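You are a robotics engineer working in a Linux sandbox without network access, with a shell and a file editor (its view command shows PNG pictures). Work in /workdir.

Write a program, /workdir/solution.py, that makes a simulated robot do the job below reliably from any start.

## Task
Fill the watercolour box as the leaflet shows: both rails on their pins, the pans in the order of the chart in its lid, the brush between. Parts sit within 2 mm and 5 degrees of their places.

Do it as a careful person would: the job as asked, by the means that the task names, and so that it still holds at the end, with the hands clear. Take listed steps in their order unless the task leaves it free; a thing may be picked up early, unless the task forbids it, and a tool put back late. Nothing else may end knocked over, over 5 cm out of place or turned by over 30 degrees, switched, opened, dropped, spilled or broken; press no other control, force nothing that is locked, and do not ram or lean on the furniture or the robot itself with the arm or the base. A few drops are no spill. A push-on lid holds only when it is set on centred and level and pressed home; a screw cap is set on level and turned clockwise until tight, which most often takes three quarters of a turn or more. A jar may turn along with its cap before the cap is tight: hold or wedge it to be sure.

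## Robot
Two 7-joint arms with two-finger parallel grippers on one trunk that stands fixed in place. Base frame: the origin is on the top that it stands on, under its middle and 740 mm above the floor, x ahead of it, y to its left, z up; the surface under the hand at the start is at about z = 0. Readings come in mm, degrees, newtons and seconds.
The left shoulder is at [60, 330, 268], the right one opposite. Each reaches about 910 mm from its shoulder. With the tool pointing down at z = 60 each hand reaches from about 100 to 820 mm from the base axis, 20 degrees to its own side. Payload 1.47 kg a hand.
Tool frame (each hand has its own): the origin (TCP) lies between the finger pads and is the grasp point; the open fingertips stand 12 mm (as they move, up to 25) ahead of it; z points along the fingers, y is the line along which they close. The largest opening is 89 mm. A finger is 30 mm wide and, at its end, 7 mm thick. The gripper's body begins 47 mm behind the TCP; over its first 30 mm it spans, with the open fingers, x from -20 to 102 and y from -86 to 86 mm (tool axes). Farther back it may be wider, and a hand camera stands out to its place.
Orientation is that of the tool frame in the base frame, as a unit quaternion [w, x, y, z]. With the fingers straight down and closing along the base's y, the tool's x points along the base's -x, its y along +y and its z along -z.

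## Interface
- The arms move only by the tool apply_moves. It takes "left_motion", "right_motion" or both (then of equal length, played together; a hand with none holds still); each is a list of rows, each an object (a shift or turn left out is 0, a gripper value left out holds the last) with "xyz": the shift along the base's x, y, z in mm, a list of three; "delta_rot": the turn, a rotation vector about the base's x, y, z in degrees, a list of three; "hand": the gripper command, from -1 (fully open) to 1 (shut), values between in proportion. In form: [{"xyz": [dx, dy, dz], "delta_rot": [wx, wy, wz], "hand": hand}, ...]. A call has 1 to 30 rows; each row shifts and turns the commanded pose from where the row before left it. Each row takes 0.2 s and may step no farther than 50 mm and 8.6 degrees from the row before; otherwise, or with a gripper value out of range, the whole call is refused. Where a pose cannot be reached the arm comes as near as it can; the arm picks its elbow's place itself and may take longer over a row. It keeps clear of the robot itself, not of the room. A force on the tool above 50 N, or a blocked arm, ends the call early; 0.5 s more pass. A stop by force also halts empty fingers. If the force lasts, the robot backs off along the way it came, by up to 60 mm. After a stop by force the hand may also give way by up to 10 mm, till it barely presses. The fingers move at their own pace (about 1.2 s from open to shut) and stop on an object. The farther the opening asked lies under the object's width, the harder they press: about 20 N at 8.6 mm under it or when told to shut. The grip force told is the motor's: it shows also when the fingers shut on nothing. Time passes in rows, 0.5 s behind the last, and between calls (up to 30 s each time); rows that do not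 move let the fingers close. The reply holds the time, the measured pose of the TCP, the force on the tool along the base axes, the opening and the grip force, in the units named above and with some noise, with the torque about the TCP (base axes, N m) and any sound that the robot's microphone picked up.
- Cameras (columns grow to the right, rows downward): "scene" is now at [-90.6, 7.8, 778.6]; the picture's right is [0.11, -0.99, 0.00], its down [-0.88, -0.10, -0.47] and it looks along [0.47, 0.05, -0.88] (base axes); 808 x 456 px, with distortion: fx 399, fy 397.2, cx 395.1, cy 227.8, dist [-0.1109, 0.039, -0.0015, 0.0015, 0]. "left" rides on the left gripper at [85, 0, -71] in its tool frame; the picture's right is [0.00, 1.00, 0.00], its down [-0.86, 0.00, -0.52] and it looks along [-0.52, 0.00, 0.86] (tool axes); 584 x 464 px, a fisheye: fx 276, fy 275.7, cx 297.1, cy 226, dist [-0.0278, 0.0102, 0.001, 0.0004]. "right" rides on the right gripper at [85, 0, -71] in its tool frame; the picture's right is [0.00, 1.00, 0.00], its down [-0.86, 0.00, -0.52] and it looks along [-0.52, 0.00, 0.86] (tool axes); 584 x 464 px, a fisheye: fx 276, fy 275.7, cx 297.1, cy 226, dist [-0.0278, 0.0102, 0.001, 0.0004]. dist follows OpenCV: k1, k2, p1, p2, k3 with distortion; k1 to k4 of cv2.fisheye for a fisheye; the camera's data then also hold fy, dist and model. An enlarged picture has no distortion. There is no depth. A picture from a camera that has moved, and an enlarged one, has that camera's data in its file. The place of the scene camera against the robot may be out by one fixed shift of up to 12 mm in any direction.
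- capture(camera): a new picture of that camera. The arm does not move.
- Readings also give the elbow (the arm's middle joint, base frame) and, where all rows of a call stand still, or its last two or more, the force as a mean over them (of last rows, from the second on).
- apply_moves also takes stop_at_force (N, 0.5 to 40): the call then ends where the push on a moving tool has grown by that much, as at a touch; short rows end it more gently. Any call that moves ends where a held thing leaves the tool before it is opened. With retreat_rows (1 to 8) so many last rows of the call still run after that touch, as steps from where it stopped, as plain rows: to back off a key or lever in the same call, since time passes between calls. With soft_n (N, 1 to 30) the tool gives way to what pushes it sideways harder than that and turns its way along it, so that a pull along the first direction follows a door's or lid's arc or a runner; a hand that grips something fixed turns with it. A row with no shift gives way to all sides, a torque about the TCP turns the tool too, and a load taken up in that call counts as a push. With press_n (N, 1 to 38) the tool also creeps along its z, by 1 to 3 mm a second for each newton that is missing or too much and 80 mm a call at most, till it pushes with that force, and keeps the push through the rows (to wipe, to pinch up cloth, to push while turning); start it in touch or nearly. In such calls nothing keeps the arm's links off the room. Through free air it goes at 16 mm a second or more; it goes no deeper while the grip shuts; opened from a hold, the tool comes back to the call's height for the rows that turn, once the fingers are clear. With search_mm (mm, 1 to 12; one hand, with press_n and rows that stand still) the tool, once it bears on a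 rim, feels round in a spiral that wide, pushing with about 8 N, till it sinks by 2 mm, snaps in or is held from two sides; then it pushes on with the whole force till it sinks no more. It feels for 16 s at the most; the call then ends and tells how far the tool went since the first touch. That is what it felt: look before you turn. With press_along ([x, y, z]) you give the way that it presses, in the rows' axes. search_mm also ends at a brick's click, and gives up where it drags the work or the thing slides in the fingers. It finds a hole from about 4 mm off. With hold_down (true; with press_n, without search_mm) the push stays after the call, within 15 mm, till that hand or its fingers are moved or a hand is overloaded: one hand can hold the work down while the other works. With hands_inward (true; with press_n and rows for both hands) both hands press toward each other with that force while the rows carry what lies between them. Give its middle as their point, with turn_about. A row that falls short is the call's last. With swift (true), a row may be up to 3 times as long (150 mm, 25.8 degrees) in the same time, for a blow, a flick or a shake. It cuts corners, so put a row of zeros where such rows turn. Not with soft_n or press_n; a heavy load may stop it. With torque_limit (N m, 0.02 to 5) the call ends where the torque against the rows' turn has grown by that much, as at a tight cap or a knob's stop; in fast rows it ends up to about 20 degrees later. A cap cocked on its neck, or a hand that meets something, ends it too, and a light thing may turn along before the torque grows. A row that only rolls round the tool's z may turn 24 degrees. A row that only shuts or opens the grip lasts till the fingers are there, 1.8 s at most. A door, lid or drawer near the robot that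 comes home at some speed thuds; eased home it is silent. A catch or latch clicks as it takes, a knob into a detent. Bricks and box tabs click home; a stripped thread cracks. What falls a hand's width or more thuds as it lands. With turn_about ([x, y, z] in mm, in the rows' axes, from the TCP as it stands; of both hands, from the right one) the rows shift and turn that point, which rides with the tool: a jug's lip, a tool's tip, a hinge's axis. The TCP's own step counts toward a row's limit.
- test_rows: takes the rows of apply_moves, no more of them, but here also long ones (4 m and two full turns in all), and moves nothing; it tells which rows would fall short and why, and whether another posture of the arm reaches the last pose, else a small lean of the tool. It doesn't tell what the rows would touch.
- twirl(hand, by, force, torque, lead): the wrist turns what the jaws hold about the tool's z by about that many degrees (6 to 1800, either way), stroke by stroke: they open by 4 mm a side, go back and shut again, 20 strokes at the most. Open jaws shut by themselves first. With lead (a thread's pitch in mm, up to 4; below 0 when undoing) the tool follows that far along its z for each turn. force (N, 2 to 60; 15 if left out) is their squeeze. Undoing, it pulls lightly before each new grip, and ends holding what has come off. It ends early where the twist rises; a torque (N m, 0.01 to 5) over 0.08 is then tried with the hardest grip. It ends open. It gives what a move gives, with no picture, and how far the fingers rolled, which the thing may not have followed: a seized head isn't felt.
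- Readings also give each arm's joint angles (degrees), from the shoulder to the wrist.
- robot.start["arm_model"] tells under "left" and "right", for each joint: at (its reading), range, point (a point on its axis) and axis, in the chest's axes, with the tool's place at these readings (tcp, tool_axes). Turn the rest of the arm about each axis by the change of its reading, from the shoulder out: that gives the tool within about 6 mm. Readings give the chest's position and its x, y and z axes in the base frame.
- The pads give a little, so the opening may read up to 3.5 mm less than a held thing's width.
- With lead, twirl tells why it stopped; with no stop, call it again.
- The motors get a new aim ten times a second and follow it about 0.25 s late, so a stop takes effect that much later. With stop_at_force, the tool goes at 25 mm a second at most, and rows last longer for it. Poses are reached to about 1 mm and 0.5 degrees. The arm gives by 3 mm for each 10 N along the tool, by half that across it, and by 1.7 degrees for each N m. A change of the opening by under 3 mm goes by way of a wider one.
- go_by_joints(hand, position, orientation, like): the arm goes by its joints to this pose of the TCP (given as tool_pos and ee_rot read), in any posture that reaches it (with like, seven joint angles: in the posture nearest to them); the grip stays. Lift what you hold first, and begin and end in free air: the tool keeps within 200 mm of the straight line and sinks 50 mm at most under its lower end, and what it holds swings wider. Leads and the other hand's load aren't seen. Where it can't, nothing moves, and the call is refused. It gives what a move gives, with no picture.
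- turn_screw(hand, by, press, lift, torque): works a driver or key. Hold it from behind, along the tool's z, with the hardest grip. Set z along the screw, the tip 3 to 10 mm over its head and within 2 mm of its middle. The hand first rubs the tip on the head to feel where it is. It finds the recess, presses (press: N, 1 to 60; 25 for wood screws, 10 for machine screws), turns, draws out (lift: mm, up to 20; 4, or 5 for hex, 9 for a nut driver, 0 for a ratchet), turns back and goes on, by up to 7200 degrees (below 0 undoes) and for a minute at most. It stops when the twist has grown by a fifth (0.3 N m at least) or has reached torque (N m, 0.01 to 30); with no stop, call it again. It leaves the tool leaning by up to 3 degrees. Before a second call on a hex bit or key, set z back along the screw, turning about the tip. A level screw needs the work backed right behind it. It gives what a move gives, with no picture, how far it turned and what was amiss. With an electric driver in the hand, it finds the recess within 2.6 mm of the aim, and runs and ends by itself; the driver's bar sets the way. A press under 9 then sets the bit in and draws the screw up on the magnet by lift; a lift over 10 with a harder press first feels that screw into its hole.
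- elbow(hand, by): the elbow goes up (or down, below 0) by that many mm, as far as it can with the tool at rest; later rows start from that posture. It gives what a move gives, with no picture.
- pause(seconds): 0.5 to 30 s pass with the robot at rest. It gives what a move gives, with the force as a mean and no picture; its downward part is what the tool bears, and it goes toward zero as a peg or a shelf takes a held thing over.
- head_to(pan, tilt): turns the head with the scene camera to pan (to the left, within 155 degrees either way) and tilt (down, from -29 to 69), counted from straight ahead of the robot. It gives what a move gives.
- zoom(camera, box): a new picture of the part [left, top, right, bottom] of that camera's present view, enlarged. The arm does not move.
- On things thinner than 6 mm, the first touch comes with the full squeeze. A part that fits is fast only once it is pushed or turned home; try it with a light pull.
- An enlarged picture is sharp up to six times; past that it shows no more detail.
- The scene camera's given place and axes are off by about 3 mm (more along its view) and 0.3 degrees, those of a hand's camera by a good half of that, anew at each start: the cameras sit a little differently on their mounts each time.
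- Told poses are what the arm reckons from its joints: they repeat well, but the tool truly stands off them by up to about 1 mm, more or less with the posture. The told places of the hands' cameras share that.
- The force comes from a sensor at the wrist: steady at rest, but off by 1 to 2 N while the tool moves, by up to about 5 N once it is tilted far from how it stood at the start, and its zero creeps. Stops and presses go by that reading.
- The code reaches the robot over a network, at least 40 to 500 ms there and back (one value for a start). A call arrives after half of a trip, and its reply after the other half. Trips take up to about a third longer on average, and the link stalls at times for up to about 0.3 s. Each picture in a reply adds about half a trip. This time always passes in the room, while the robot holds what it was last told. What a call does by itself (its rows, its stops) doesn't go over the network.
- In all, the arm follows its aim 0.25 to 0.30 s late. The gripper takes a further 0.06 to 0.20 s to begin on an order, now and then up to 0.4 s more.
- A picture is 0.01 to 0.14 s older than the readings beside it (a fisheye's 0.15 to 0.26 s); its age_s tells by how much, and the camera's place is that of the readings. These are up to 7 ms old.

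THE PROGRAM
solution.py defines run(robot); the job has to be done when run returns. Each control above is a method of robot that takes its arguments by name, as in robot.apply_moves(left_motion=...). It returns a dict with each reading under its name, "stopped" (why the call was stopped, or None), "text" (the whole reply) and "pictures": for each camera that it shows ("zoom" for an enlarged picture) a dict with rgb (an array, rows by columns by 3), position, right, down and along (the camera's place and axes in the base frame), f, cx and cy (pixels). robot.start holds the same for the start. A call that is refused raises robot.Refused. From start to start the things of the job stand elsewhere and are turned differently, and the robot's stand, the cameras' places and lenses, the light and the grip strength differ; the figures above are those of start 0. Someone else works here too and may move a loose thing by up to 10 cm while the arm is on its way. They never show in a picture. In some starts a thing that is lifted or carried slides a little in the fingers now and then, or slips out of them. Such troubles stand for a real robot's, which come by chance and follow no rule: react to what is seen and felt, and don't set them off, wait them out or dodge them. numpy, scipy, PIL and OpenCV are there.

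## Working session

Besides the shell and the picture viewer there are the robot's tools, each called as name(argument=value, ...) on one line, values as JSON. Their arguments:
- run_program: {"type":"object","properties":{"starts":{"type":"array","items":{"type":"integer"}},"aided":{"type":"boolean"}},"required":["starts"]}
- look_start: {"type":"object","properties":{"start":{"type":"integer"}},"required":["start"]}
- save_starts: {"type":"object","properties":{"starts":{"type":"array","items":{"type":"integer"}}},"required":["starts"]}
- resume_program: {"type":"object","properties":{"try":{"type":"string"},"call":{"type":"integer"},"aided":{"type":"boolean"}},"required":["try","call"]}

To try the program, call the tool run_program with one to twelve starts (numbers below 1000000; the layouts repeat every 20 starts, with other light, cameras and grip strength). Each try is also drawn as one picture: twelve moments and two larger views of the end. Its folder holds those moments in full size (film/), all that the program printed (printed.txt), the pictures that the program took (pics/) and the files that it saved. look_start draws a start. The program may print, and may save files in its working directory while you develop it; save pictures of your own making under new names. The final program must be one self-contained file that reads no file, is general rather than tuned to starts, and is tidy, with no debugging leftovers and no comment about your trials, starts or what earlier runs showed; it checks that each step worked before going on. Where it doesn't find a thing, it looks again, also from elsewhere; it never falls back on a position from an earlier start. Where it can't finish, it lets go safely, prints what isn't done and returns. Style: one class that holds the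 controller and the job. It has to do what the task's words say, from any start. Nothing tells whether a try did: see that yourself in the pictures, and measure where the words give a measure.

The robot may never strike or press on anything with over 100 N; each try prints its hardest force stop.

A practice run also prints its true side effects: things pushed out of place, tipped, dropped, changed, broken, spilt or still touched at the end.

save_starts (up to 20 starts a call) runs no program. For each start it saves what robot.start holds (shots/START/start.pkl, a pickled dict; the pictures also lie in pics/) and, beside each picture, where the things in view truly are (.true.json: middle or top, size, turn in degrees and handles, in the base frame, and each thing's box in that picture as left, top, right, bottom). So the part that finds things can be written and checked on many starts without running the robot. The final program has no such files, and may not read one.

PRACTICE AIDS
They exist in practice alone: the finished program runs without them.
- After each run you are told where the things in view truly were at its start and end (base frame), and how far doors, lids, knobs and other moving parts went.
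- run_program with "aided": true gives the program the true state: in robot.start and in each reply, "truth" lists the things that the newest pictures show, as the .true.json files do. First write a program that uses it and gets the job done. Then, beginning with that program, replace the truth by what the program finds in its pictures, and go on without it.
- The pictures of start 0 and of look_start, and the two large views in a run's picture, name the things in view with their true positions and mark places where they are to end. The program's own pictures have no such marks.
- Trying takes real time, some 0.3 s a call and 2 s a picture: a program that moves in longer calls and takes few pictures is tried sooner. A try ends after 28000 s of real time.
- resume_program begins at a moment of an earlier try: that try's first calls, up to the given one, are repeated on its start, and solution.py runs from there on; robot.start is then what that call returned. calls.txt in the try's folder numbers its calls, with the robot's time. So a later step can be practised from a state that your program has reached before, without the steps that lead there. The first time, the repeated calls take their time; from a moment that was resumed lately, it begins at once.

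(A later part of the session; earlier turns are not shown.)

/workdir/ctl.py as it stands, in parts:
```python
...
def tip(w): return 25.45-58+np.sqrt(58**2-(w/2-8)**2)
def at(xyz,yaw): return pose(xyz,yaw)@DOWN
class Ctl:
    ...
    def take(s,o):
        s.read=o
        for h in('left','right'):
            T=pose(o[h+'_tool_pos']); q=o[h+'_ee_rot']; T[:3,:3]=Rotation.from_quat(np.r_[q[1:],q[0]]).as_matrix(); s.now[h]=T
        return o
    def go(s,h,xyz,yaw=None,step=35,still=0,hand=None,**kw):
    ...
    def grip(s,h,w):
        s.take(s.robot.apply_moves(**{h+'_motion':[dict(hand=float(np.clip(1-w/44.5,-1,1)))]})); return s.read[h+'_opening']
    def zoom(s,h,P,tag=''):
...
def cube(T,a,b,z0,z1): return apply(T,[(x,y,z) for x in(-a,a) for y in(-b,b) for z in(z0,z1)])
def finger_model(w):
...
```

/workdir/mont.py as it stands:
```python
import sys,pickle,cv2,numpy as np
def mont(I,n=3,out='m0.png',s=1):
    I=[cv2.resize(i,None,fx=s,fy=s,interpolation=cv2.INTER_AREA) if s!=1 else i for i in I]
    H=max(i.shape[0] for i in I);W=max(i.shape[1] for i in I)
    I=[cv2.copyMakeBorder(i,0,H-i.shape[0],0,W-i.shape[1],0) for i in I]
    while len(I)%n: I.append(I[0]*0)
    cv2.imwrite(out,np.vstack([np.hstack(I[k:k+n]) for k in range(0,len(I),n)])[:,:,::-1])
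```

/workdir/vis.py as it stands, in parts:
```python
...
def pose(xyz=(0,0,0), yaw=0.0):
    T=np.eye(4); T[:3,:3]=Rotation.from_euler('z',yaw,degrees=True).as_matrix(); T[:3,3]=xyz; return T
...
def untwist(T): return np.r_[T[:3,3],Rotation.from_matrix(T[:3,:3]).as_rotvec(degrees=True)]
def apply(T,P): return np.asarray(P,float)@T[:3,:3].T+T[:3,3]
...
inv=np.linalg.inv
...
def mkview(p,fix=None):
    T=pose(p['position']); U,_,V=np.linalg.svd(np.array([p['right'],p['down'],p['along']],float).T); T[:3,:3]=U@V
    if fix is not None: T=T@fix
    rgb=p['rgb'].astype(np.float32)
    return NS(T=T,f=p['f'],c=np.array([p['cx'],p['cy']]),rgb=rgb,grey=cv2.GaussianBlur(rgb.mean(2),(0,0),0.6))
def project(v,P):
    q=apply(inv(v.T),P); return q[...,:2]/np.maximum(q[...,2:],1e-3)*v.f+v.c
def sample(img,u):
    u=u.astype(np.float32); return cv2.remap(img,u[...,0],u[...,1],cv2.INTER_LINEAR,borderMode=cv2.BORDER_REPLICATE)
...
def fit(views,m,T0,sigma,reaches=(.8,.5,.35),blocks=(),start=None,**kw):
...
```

```bash
cd /workdir && cat > exp4.py <<'E'
def run(robot):
    np.set_printoptions(precision=1,suppress=True,linewidth=170)
    c=Ctl(robot); out=dict(truth=robot.start['truth'],scene=[])
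    def park(h,az,r,z,rel=150):
        sg=1 if h=='left' else -1; xyz=[60+r*np.cos(np.radians(az)),sg*330+r*np.sin(np.radians(az)),z]; yaw=az-rel
        c.go(h,xyz,0)
        q=Rotation.from_matrix(at(xyz,yaw)[:3,:3]).as_quat()
        like=[-sg*az,-8,0,117,0,71,sg*(180-az+yaw)]
        o=c.take(robot.go_by_joints(hand=h,position=xyz,orientation=list(np.r_[q[3],q[:3]]),like=like)); c.cmd[h]=at(xyz,yaw); c.yaw[h]=yaw
        print(h,az,r,z,o[h+'_joint angles'],o[h+'_elbow'])
    park('left',15,440,280); park('right',-5,420,280)
    L=robot.start['pictures']['scene']; v=mkview(L)
    def shot(P):
        P=np.array(P,float); u,_=cv2.projectPoints(apply(inv(v.T),P),np.zeros(3),np.zeros(3),np.array([[L['f'],0,L['cx']],[0,L['fy'],L['cy']],[0,0,1]]),np.array(L['dist'])); u=u[:,0]
        box=np.clip(np.r_[u.min(0),u.max(0)].round(),0,[808,456,808,456]).astype(int).tolist()
        p=robot.zoom(camera='scene',box=box)['pictures']['zoom']; print(box,p['rgb'].shape,p['f']); return p
    R=lambda x0,x1,y0,y1:[(x,y,10) for x in(x0,x1) for y in(y0,y1)]
    out['scene']=[shot(R(50,580,-330,400)),shot(R(50,580,20,400)),shot(R(50,580,-330,80)),shot(R(50,340,-330,400)),shot(R(290,580,-330,400))]
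    out['leaf']=shot([(545,y,0) for y in(-160,270)]+[(600,y,100) for y in(-160,270)])
    t=[t for t in out['truth'] if 'brush' in t['name']][0]; B=pose(t['centre'],t['yaw']); h='left'
    c.grip(h,40); c.go(h,[*B[:2,3],150],-90,still=1); w=c.read[h+'_opening']
    vv=c.zoom(h,cube(c.now[h],16,w/2+10,tip(w)-25,tip(w)+3),'fing')
    f=fit([vv],finger_model(w),vv.tool,(2,2,3,.05,.05,.15),(4,3,1.5,.6,.4),floor=10)
    d=untwist(inv(vv.tool)@f.T); c.mount[h][:3,3]-=d[:3]; print('mount',d,f.share); c.grip(h,24)
    out['brush']=[]
    for y in (0,-180):
        c.go(h,[*B[:2,3],150],t['yaw']+y);c.go(h,[*B[:2,3],95],t['yaw']+y,still=1)
        vv=c.zoom(h,cube(B,100,20,-15,5),'brush'); out['brush'].append(dict(c.log[-1],T=vv.T)); c.go(h,[*B[:2,3],150])
    pickle.dump(out,open('out.pkl','wb'))
E
cat vis.py ctl.py exp4.py > solution.py
```

```text
(no output)
```

run_program(starts=[7,18,4,12], aided=true)

```text
start 7: the program ran to its end; ended at 31 s after 22 calls; force stops 0; side effects: none; picture: runs/013_start7/film.png
truly, at the start (base frame, mm): watercolour box middle [275.0, 69.0, 10.0], turned -96.0 degrees; pan rail middle [435.0, 263.0, 4.0], turned -90.0 degrees; pan rail middle [473.0, -165.0, 4.0], turned -100.0 degrees; yellow paint pan middle [276.0, 278.0, 7.0], turned -77.0 degrees; orange paint pan middle [388.0, -135.0, 7.0], turned -100.0 degrees; red paint pan middle [286.0, -208.0, 7.0], turned -85.0 degrees; pink paint pan middle [202.0, 234.0, 7.0], turned 87.0 degrees; purple paint pan middle [339.0, 321.0, 7.0], turned -105.0 degrees; blue paint pan middle [146.0, 9.0, 7.0], turned -69.0 degrees; teal paint pan middle [269.0, -142.0, 7.0], turned -94.0 degrees; green paint pan middle [365.0, 240.0, 7.0], turned -97.0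 degrees; beige paint pan middle [285.0, 230.0, 7.0], turned -128.0 degrees; brown paint pan middle [271.0, -77.0, 7.0], turned -97.0 degrees; grey paint pan middle [126.0, 268.0, 7.0], turned -55.0 degrees; black paint pan middle [397.0, -196.0, 7.0], turned 124.0 degrees; travel brush middle [490.0, 288.0, 17.0], turned -89.0 degrees
truly, at the end (base frame, mm): watercolour box middle [275.0, 69.0, 10.0], turned -96.0 degrees; pan rail middle [435.0, 263.0, 4.0], turned -90.0 degrees; pan rail middle [473.0, -165.0, 4.0], turned -100.0 degrees; yellow paint pan middle [276.0, 278.0, 7.0], turned -77.0 degrees; orange paint pan middle [388.0, -135.0, 7.0], turned -100.0 degrees; red paint pan middle [286.0, -208.0, 7.0], turned -85.0 degrees; pink paint pan middle [202.0, 234.0, 7.0], turned 87.0 degrees; purple paint pan middle [339.0, 321.0, 7.0], turned -105.0 degrees; blue paint pan middle [146.0, 9.0, 7.0], turned -69.0 degrees; teal paint pan middle [269.0, -142.0, 7.0], turned -94.0 degrees; green paint pan middle [365.0, 240.0, 7.0], turned -97.0 degrees; beige paint pan middle [285.0, 230.0, 7.0], turned -128.0 degrees; brown paint pan middle [271.0, -77.0, 7.0], turned -97.0 degrees; grey paint pan middle [126.0, 268.0, 7.0], turned -55.0 degrees; black paint pan middle [397.0, -196.0, 7.0], turned 124.0 degrees; travel brush middle [490.0, 288.0, 17.0], turned -89.0 degrees
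left 15 440 280 [-20.2, -7.4, 5.0, 116.5, 0.5, 70.8, 29.7] [75.0, 330.8, 564.8]
right -5 420 280 [-2.1, -11.1, -2.6, 120.2, -0.6, 71.0, -29.4] [54.9, -332.0, 565.9]
[252, 143, 550, 353] (455, 808, 3) 665.2
[252, 143, 430, 329] (455, 808, 3) 753.7
[377, 155, 550, 353] (455, 808, 3) 705.8
[252, 204, 550, 353] (455, 808, 3) 832.5
[283, 143, 547, 260] (455, 808, 3) 953.2
[350, 122, 495, 177] (455, 808, 3) 1749.0
mount [ 1.3 -1.  -2.1  0.  -0.   0.1] 1.0

start 18: the program ran to its end; ended at 37 s after 22 calls; force stops 0; side effects: none; picture: runs/013_start18/film.png
truly, at the start (base frame, mm): watercolour box middle [241.0, 83.0, 10.0], turned -90.0 degrees; pan rail middle [435.0, 264.0, 4.0], turned -90.0 degrees; pan rail middle [447.0, -132.0, 4.0], turned -93.0 degrees; yellow paint pan middle [308.0, 302.0, 7.0], turned -75.0 degrees; orange paint pan middle [307.0, -45.0, 7.0], turned -105.0 degrees; red paint pan middle [301.0, -203.0, 7.0], turned -69.0 degrees; pink paint pan middle [180.0, 217.0, 7.0], turned -107.0 degrees; purple paint pan middle [368.0, 276.0, 7.0], turned -70.0 degrees; blue paint pan middle [116.0, -25.0, 7.0], turned -114.0 degrees; teal paint pan middle [211.0, -83.0, 7.0], turned -63.0 degrees; green paint pan middle [345.0, 226.0, 7.0], turned -87.0 degrees; beige paint pan middle [290.0, 239.0, 7.0], turned 172.0 degrees; brown paint pan middle [310.0, -130.0, 7.0], turned -103.0 degrees; grey paint pan middle [253.0, 333.0, 7.0], turned 136.0 degrees; black paint pan middle [374.0, -123.0, 7.0], turned -55.0 degrees; travel brush middle [496.0, 281.0, 17.0], turned -86.0 degrees
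truly, at the end (base frame, mm): watercolour box middle [241.0, 83.0, 10.0], turned -90.0 degrees; pan rail middle [435.0, 264.0, 4.0], turned -90.0 degrees; pan rail middle [447.0, -132.0, 4.0], turned -93.0 degrees; yellow paint pan middle [308.0, 302.0, 7.0], turned -75.0 degrees; orange paint pan middle [307.0, -45.0, 7.0], turned -105.0 degrees; red paint pan middle [301.0, -203.0, 7.0], turned -69.0 degrees; pink paint pan middle [180.0, 217.0, 7.0], turned -107.0 degrees; purple paint pan middle [368.0, 276.0, 7.0], turned -70.0 degrees; blue paint pan middle [116.0, -25.0, 7.0], turned -114.0 degrees; teal paint pan middle [211.0, -83.0, 7.0], turned -63.0 degrees; green paint pan middle [345.0, 226.0, 7.0], turned -87.0 degrees; beige paint pan middle [290.0, 239.0, 7.0], turned 172.0 degrees; brown paint pan middle [310.0, -130.0, 7.0], turned -103.0 degrees; grey paint pan middle [253.0, 333.0, 7.0], turned 136.0 degrees; black paint pan middle [374.0, -123.0, 7.0], turned -55.0 degrees; travel brush middle [496.0, 281.0, 17.0], turned -86.0 degrees
left 15 440 280 [-18.8, -7.3, 3.6, 116.3, 0.4, 71.0, 29.5] [75.1, 332.1, 565.2]
right -5 420 280 [-1.3, -11.1, -3.4, 120.3, -0.8, 70.8, -29.4] [55.1, -333.0, 566.1]
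[217, 113, 582, 364] (455, 808, 3) 682.2
[217, 113, 432, 339] (455, 808, 3) 759.9
[371, 126, 582, 364] (455, 808, 3) 720.7
[217, 189, 582, 364] (455, 808, 3) 834.9
[253, 113, 577, 252] (455, 808, 3) 950.4
[333, 86, 512, 151] (455, 808, 3) 1732.6
mount [-3.7 -0.6  2.6 -0.  -0.   0.1] 0.8571428571428571

start 4: the program ran to its end; ended at 28 s after 22 calls; force stops 0; side effects: none; picture: runs/013_start4/film.png
truly, at the start (base frame, mm): watercolour box middle [243.0, 40.0, 10.0], turned -68.0 degrees; pan rail middle [435.0, 263.0, 4.0], turned -90.0 degrees; pan rail middle [453.0, -100.0, 4.0], turned -105.0 degrees; yellow paint pan middle [283.0, 284.0, 7.0], turned -99.0 degrees; orange paint pan middle [365.0, -113.0, 7.0], turned -103.0 degrees; red paint pan middle [276.0, -153.0, 7.0], turned -77.0 degrees; pink paint pan middle [238.0, 228.0, 7.0], turned -103.0 degrees; purple paint pan middle [316.0, 328.0, 7.0], turned -101.0 degrees; blue paint pan middle [171.0, -122.0, 7.0], turned -79.0 degrees; teal paint pan middle [204.0, -180.0, 7.0], turned -27.0 degrees; green paint pan middle [347.0, 265.0, 7.0], turned -104.0 degrees; beige paint pan middle [300.0, 221.0, 7.0], turned -83.0 degrees; brown paint pan middle [245.0, -110.0, 7.0], turned -105.0 degrees; grey paint pan middle [229.0, 186.0, 7.0], turned -96.0 degrees; black paint pan middle [350.0, -197.0, 7.0], turned -118.0 degrees; travel brush middle [489.0, 279.0, 17.0], turned -90.0 degrees
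truly, at the end (base frame, mm): watercolour box middle [243.0, 40.0, 10.0], turned -68.0 degrees; pan rail middle [435.0, 263.0, 4.0], turned -90.0 degrees; pan rail middle [453.0, -100.0, 4.0], turned -105.0 degrees; yellow paint pan middle [283.0, 284.0, 7.0], turned -99.0 degrees; orange paint pan middle [365.0, -113.0, 7.0], turned -103.0 degrees; red paint pan middle [276.0, -153.0, 7.0], turned -77.0 degrees; pink paint pan middle [238.0, 228.0, 7.0], turned -103.0 degrees; purple paint pan middle [316.0, 328.0, 7.0], turned -101.0 degrees; blue paint pan middle [171.0, -122.0, 7.0], turned -79.0 degrees; teal paint pan middle [204.0, -180.0, 7.0], turned -27.0 degrees; green paint pan middle [347.0, 265.0, 7.0], turned -104.0 degrees; beige paint pan middle [300.0, 221.0, 7.0], turned -83.0 degrees; brown paint pan middle [245.0, -110.0, 7.0], turned -105.0 degrees; grey paint pan middle [229.0, 186.0, 7.0], turned -96.0 degrees; black paint pan middle [350.0, -197.0, 7.0], turned -118.0 degrees; travel brush middle [489.0, 279.0, 17.0], turned -90.0 degrees
left 15 440 280 [-15.7, -7.3, 0.8, 116.3, 0.0, 71.0, 30.0] [75.0, 333.1, 565.1]
right -5 420 280 [-3.1, -11.1, -1.7, 120.2, -0.4, 70.9, -29.7] [55.3, -330.9, 565.9]
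[202, 128, 541, 339] (455, 808, 3) 741.6
[202, 134, 379, 339] (455, 808, 3) 763.4
[347, 128, 541, 331] (455, 808, 3) 783.5
[202, 201, 541, 339] (455, 808, 3) 826.7
[217, 128, 517, 238] (455, 808, 3) 941.9
[270, 101, 436, 152] (455, 808, 3) 1710.3
mount [-1.6  1.4  0.6 -0.  -0.   0.1] 0.9285714285714286

start 12: the program ran to its end; ended at 36 s after 22 calls; force stops 0; side effects: none; picture: runs/013_start12/film.png
truly, at the start (base frame, mm): watercolour box middle [290.0, 64.0, 10.0], turned -86.0 degrees; pan rail middle [435.0, 263.0, 4.0], turned -90.0 degrees; pan rail middle [430.0, -153.0, 4.0], turned -95.0 degrees; yellow paint pan middle [230.0, 321.0, 7.0], turned 31.0 degrees; orange paint pan middle [347.0, -91.0, 7.0], turned -78.0 degrees; red paint pan middle [181.0, -117.0, 7.0], turned -62.0 degrees; pink paint pan middle [129.0, 191.0, 7.0], turned -101.0 degrees; purple paint pan middle [368.0, 277.0, 7.0], turned -61.0 degrees; blue paint pan middle [177.0, 19.0, 7.0], turned -28.0 degrees; teal paint pan middle [172.0, -41.0, 7.0], turned -49.0 degrees; green paint pan middle [367.0, 218.0, 7.0], turned 90.0 degrees; beige paint pan middle [282.0, 244.0, 7.0], turned -127.0 degrees; brown paint pan middle [258.0, -102.0, 7.0], turned -69.0 degrees; grey paint pan middle [192.0, 208.0, 7.0], turned -126.0 degrees; black paint pan middle [343.0, -182.0, 7.0], turned -89.0 degrees; travel brush middle [488.0, 265.0, 17.0], turned -94.0 degrees
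truly, at the end (base frame, mm): watercolour box middle [290.0, 64.0, 10.0], turned -86.0 degrees; pan rail middle [435.0, 263.0, 4.0], turned -90.0 degrees; pan rail middle [430.0, -153.0, 4.0], turned -95.0 degrees; yellow paint pan middle [230.0, 321.0, 7.0], turned 31.0 degrees; orange paint pan middle [347.0, -91.0, 7.0], turned -78.0 degrees; red paint pan middle [181.0, -117.0, 7.0], turned -62.0 degrees; pink paint pan middle [129.0, 191.0, 7.0], turned -101.0 degrees; purple paint pan middle [368.0, 277.0, 7.0], turned -61.0 degrees; blue paint pan middle [177.0, 19.0, 7.0], turned -28.0 degrees; teal paint pan middle [172.0, -41.0, 7.0], turned -49.0 degrees; green paint pan middle [367.0, 218.0, 7.0], turned 90.0 degrees; beige paint pan middle [282.0, 244.0, 7.0], turned -127.0 degrees; brown paint pan middle [258.0, -102.0, 7.0], turned -69.0 degrees; grey paint pan middle [192.0, 208.0, 7.0], turned -126.0 degrees; black paint pan middle [343.0, -182.0, 7.0], turned -89.0 degrees; travel brush middle [488.0, 265.0, 17.0], turned -94.0 degrees
left 15 440 280 [-10.9, -7.3, -3.9, 116.3, -0.6, 71.0, 30.3] [74.0, 336.0, 565.1]
right -5 420 280 [-4.7, -11.1, -0.2, 120.3, -0.3, 70.9, -29.9] [55.0, -330.1, 566.1]
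[206, 127, 523, 344] (455, 808, 3) 675.5
[206, 140, 373, 344] (455, 808, 3) 718.8
[331, 127, 523, 327] (455, 808, 3) 749.2
[206, 195, 523, 344] (455, 808, 3) 828.7
[213, 127, 495, 247] (455, 808, 3) 938.7
[256, 106, 414, 162] (455, 808, 3) 1679.1
mount [-0.8 -0.4  1.5  0.  -0.   0. ] 0.8809523809523809
```

```bash
cd /workdir && python3 - <<'E'
import pickle
from mont import mont
O={s:pickle.load(open(f'runs/013_start{s}/out.pkl','rb')) for s in (7,18,4,12)}
mont([O[7]['scene'][0]['rgb'],O[18]['scene'][0]['rgb'],O[7]['scene'][3]['rgb'],O[7]['leaf']['rgb']],2,'m0.png')
mont([O[s]['brush'][k]['rgb'] for s in (18,12) for k in (0,1)],4,'m1.png',.8)
E
```

```text
(no output)
```

View /workdir/m0.png

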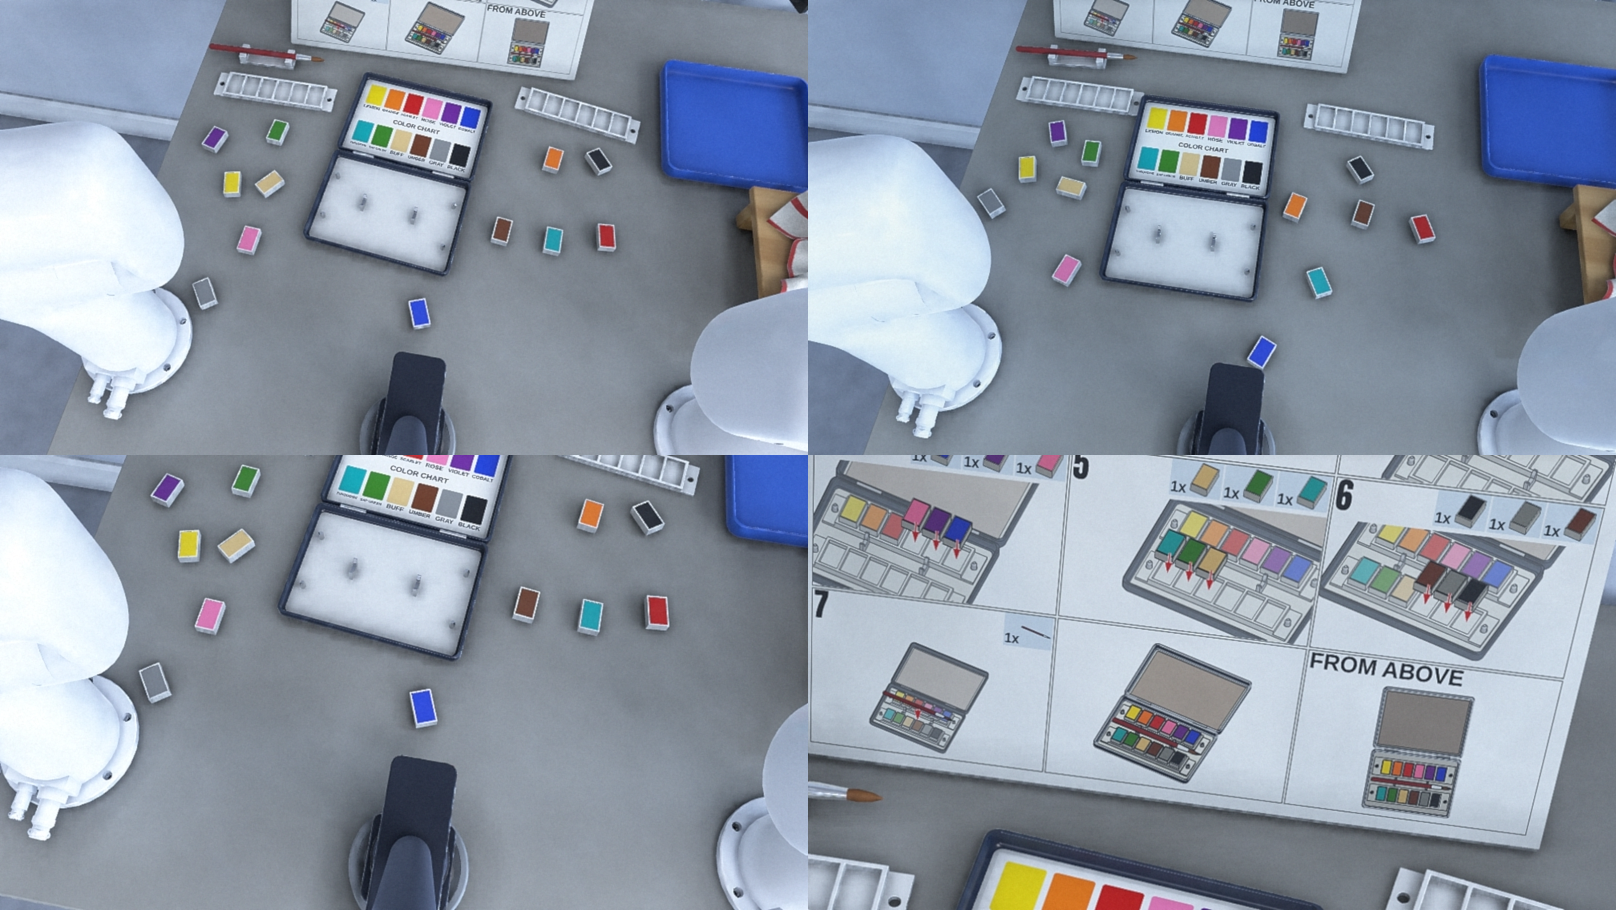

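View /workdir/m1.png

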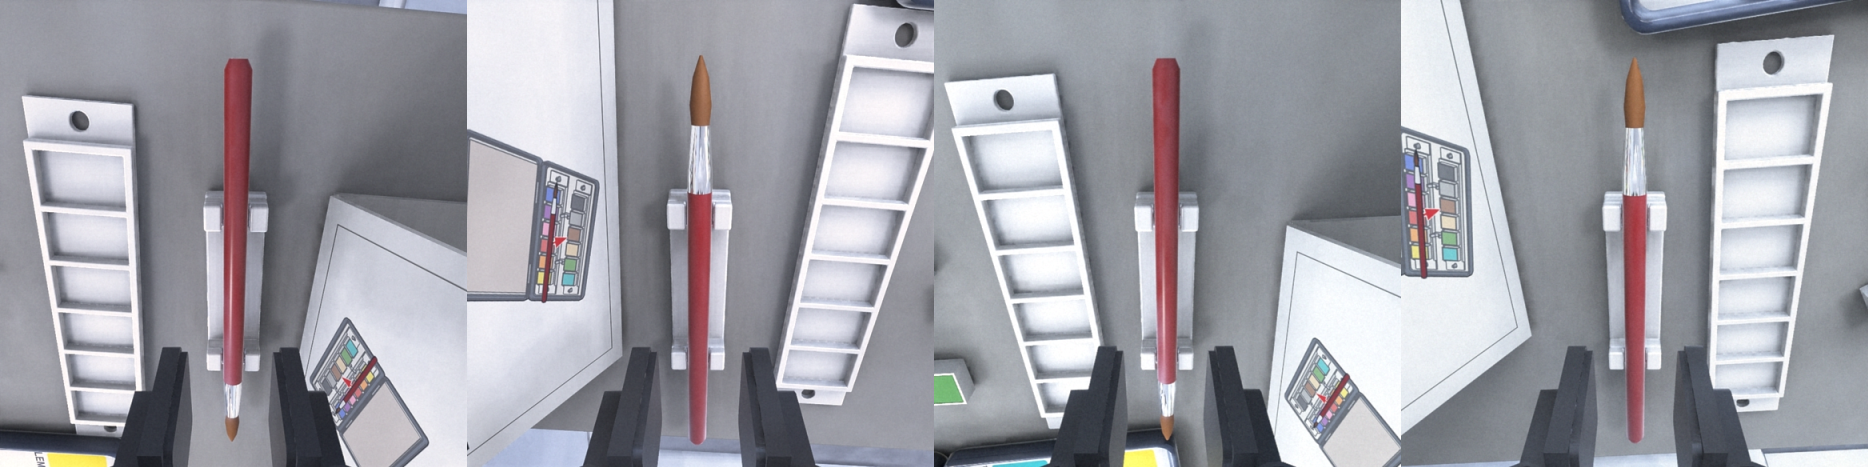

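```bash
cd /workdir && cat > br.py <<'E'
import pickle
from vis import *
from mont import mont
I=[]
for s in (18,12,7):
    O=pickle.load(open(f'runs/013_start{s}/out.pkl','rb'))
    t=[t for t in O['truth'] if 'brush' in t['name']][0]; B=pose(t['centre'][:2]+[16.5],t['yaw'])
    for b in O['brush']:
        v=mkview(b); v.T=b['T']
        X,Y=np.meshgrid(np.arange(-95,95,.125),np.arange(-9,9,.125)); P=apply(B,np.stack([X,Y,0*X],-1))
        im=sample(v.rgb,project(v,P)); red=im[...,0]-im[...,1:].max(-1)
        row=red[64:80].mean(0); g=np.gradient(gaussian_filter1d(row,2)); x=X[0]
        def pk(a,b,sg): m=(x>a)&(x<b); return x[m][np.argmax(sg*g[m])]
        w=[(red[:,np.abs(x-x0)<2].mean(1)>.45*red[:,np.abs(x-x0)<2].mean(1).max()).sum()*.125 for x0 in(-80,-60,-10,10,25,40)]
        print(s,pk(-94,-80,1),pk(30,55,-1),pk(58,75,1),w, im[72,600].round(),im[72,1360].round())
        im=im.astype(np.uint8).copy()
        for x0 in range(-90,91,10): cv2.line(im,(int((x0+95)*8),0),(int((x0+95)*8),14),(255,255,0),1)
        I.append(im)
mont(I,1,'m0.png')
E
python3 br.py
```

```text
18 -85.5 48.625 70.25 [np.float64(8.5), np.float64(8.5), np.float64(8.125), np.float64(8.375), np.float64(8.25), np.float64(7.75)] [178. 113. 118.] [139.  98.  80.]
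18 -88.625 42.875 65.875 [np.float64(6.125), np.float64(6.875), np.float64(7.875), np.float64(7.875), np.float64(7.875), np.float64(7.75)] [158.  76.  85.] [147. 100.  72.]
12 -85.75 47.375 68.75 [np.float64(8.25), np.float64(8.25), np.float64(8.0), np.float64(8.125), np.float64(8.0), np.float64(7.5)] [151.  68.  74.] [151. 108.  82.]
12 -87.75 43.125 66.0 [np.float64(6.375), np.float64(7.0), np.float64(8.0), np.float64(7.875), np.float64(8.125), np.float64(8.0)] [154.  75.  84.] [160. 112.  81.]
7 -85.5 47.625 69.5 [np.float64(8.0), np.float64(8.0), np.float64(8.0), np.float64(6.625), np.float64(5.5), np.float64(5.25)] [144.  69.  80.] [144. 111.  90.]
7 -89.0 42.375 65.25 [np.float64(5.0), np.float64(6.125), np.float64(7.375), np.float64(7.625), np.float64(7.75), np.float64(7.75)] [141.  72.  86.] [152. 117.  93.]
```

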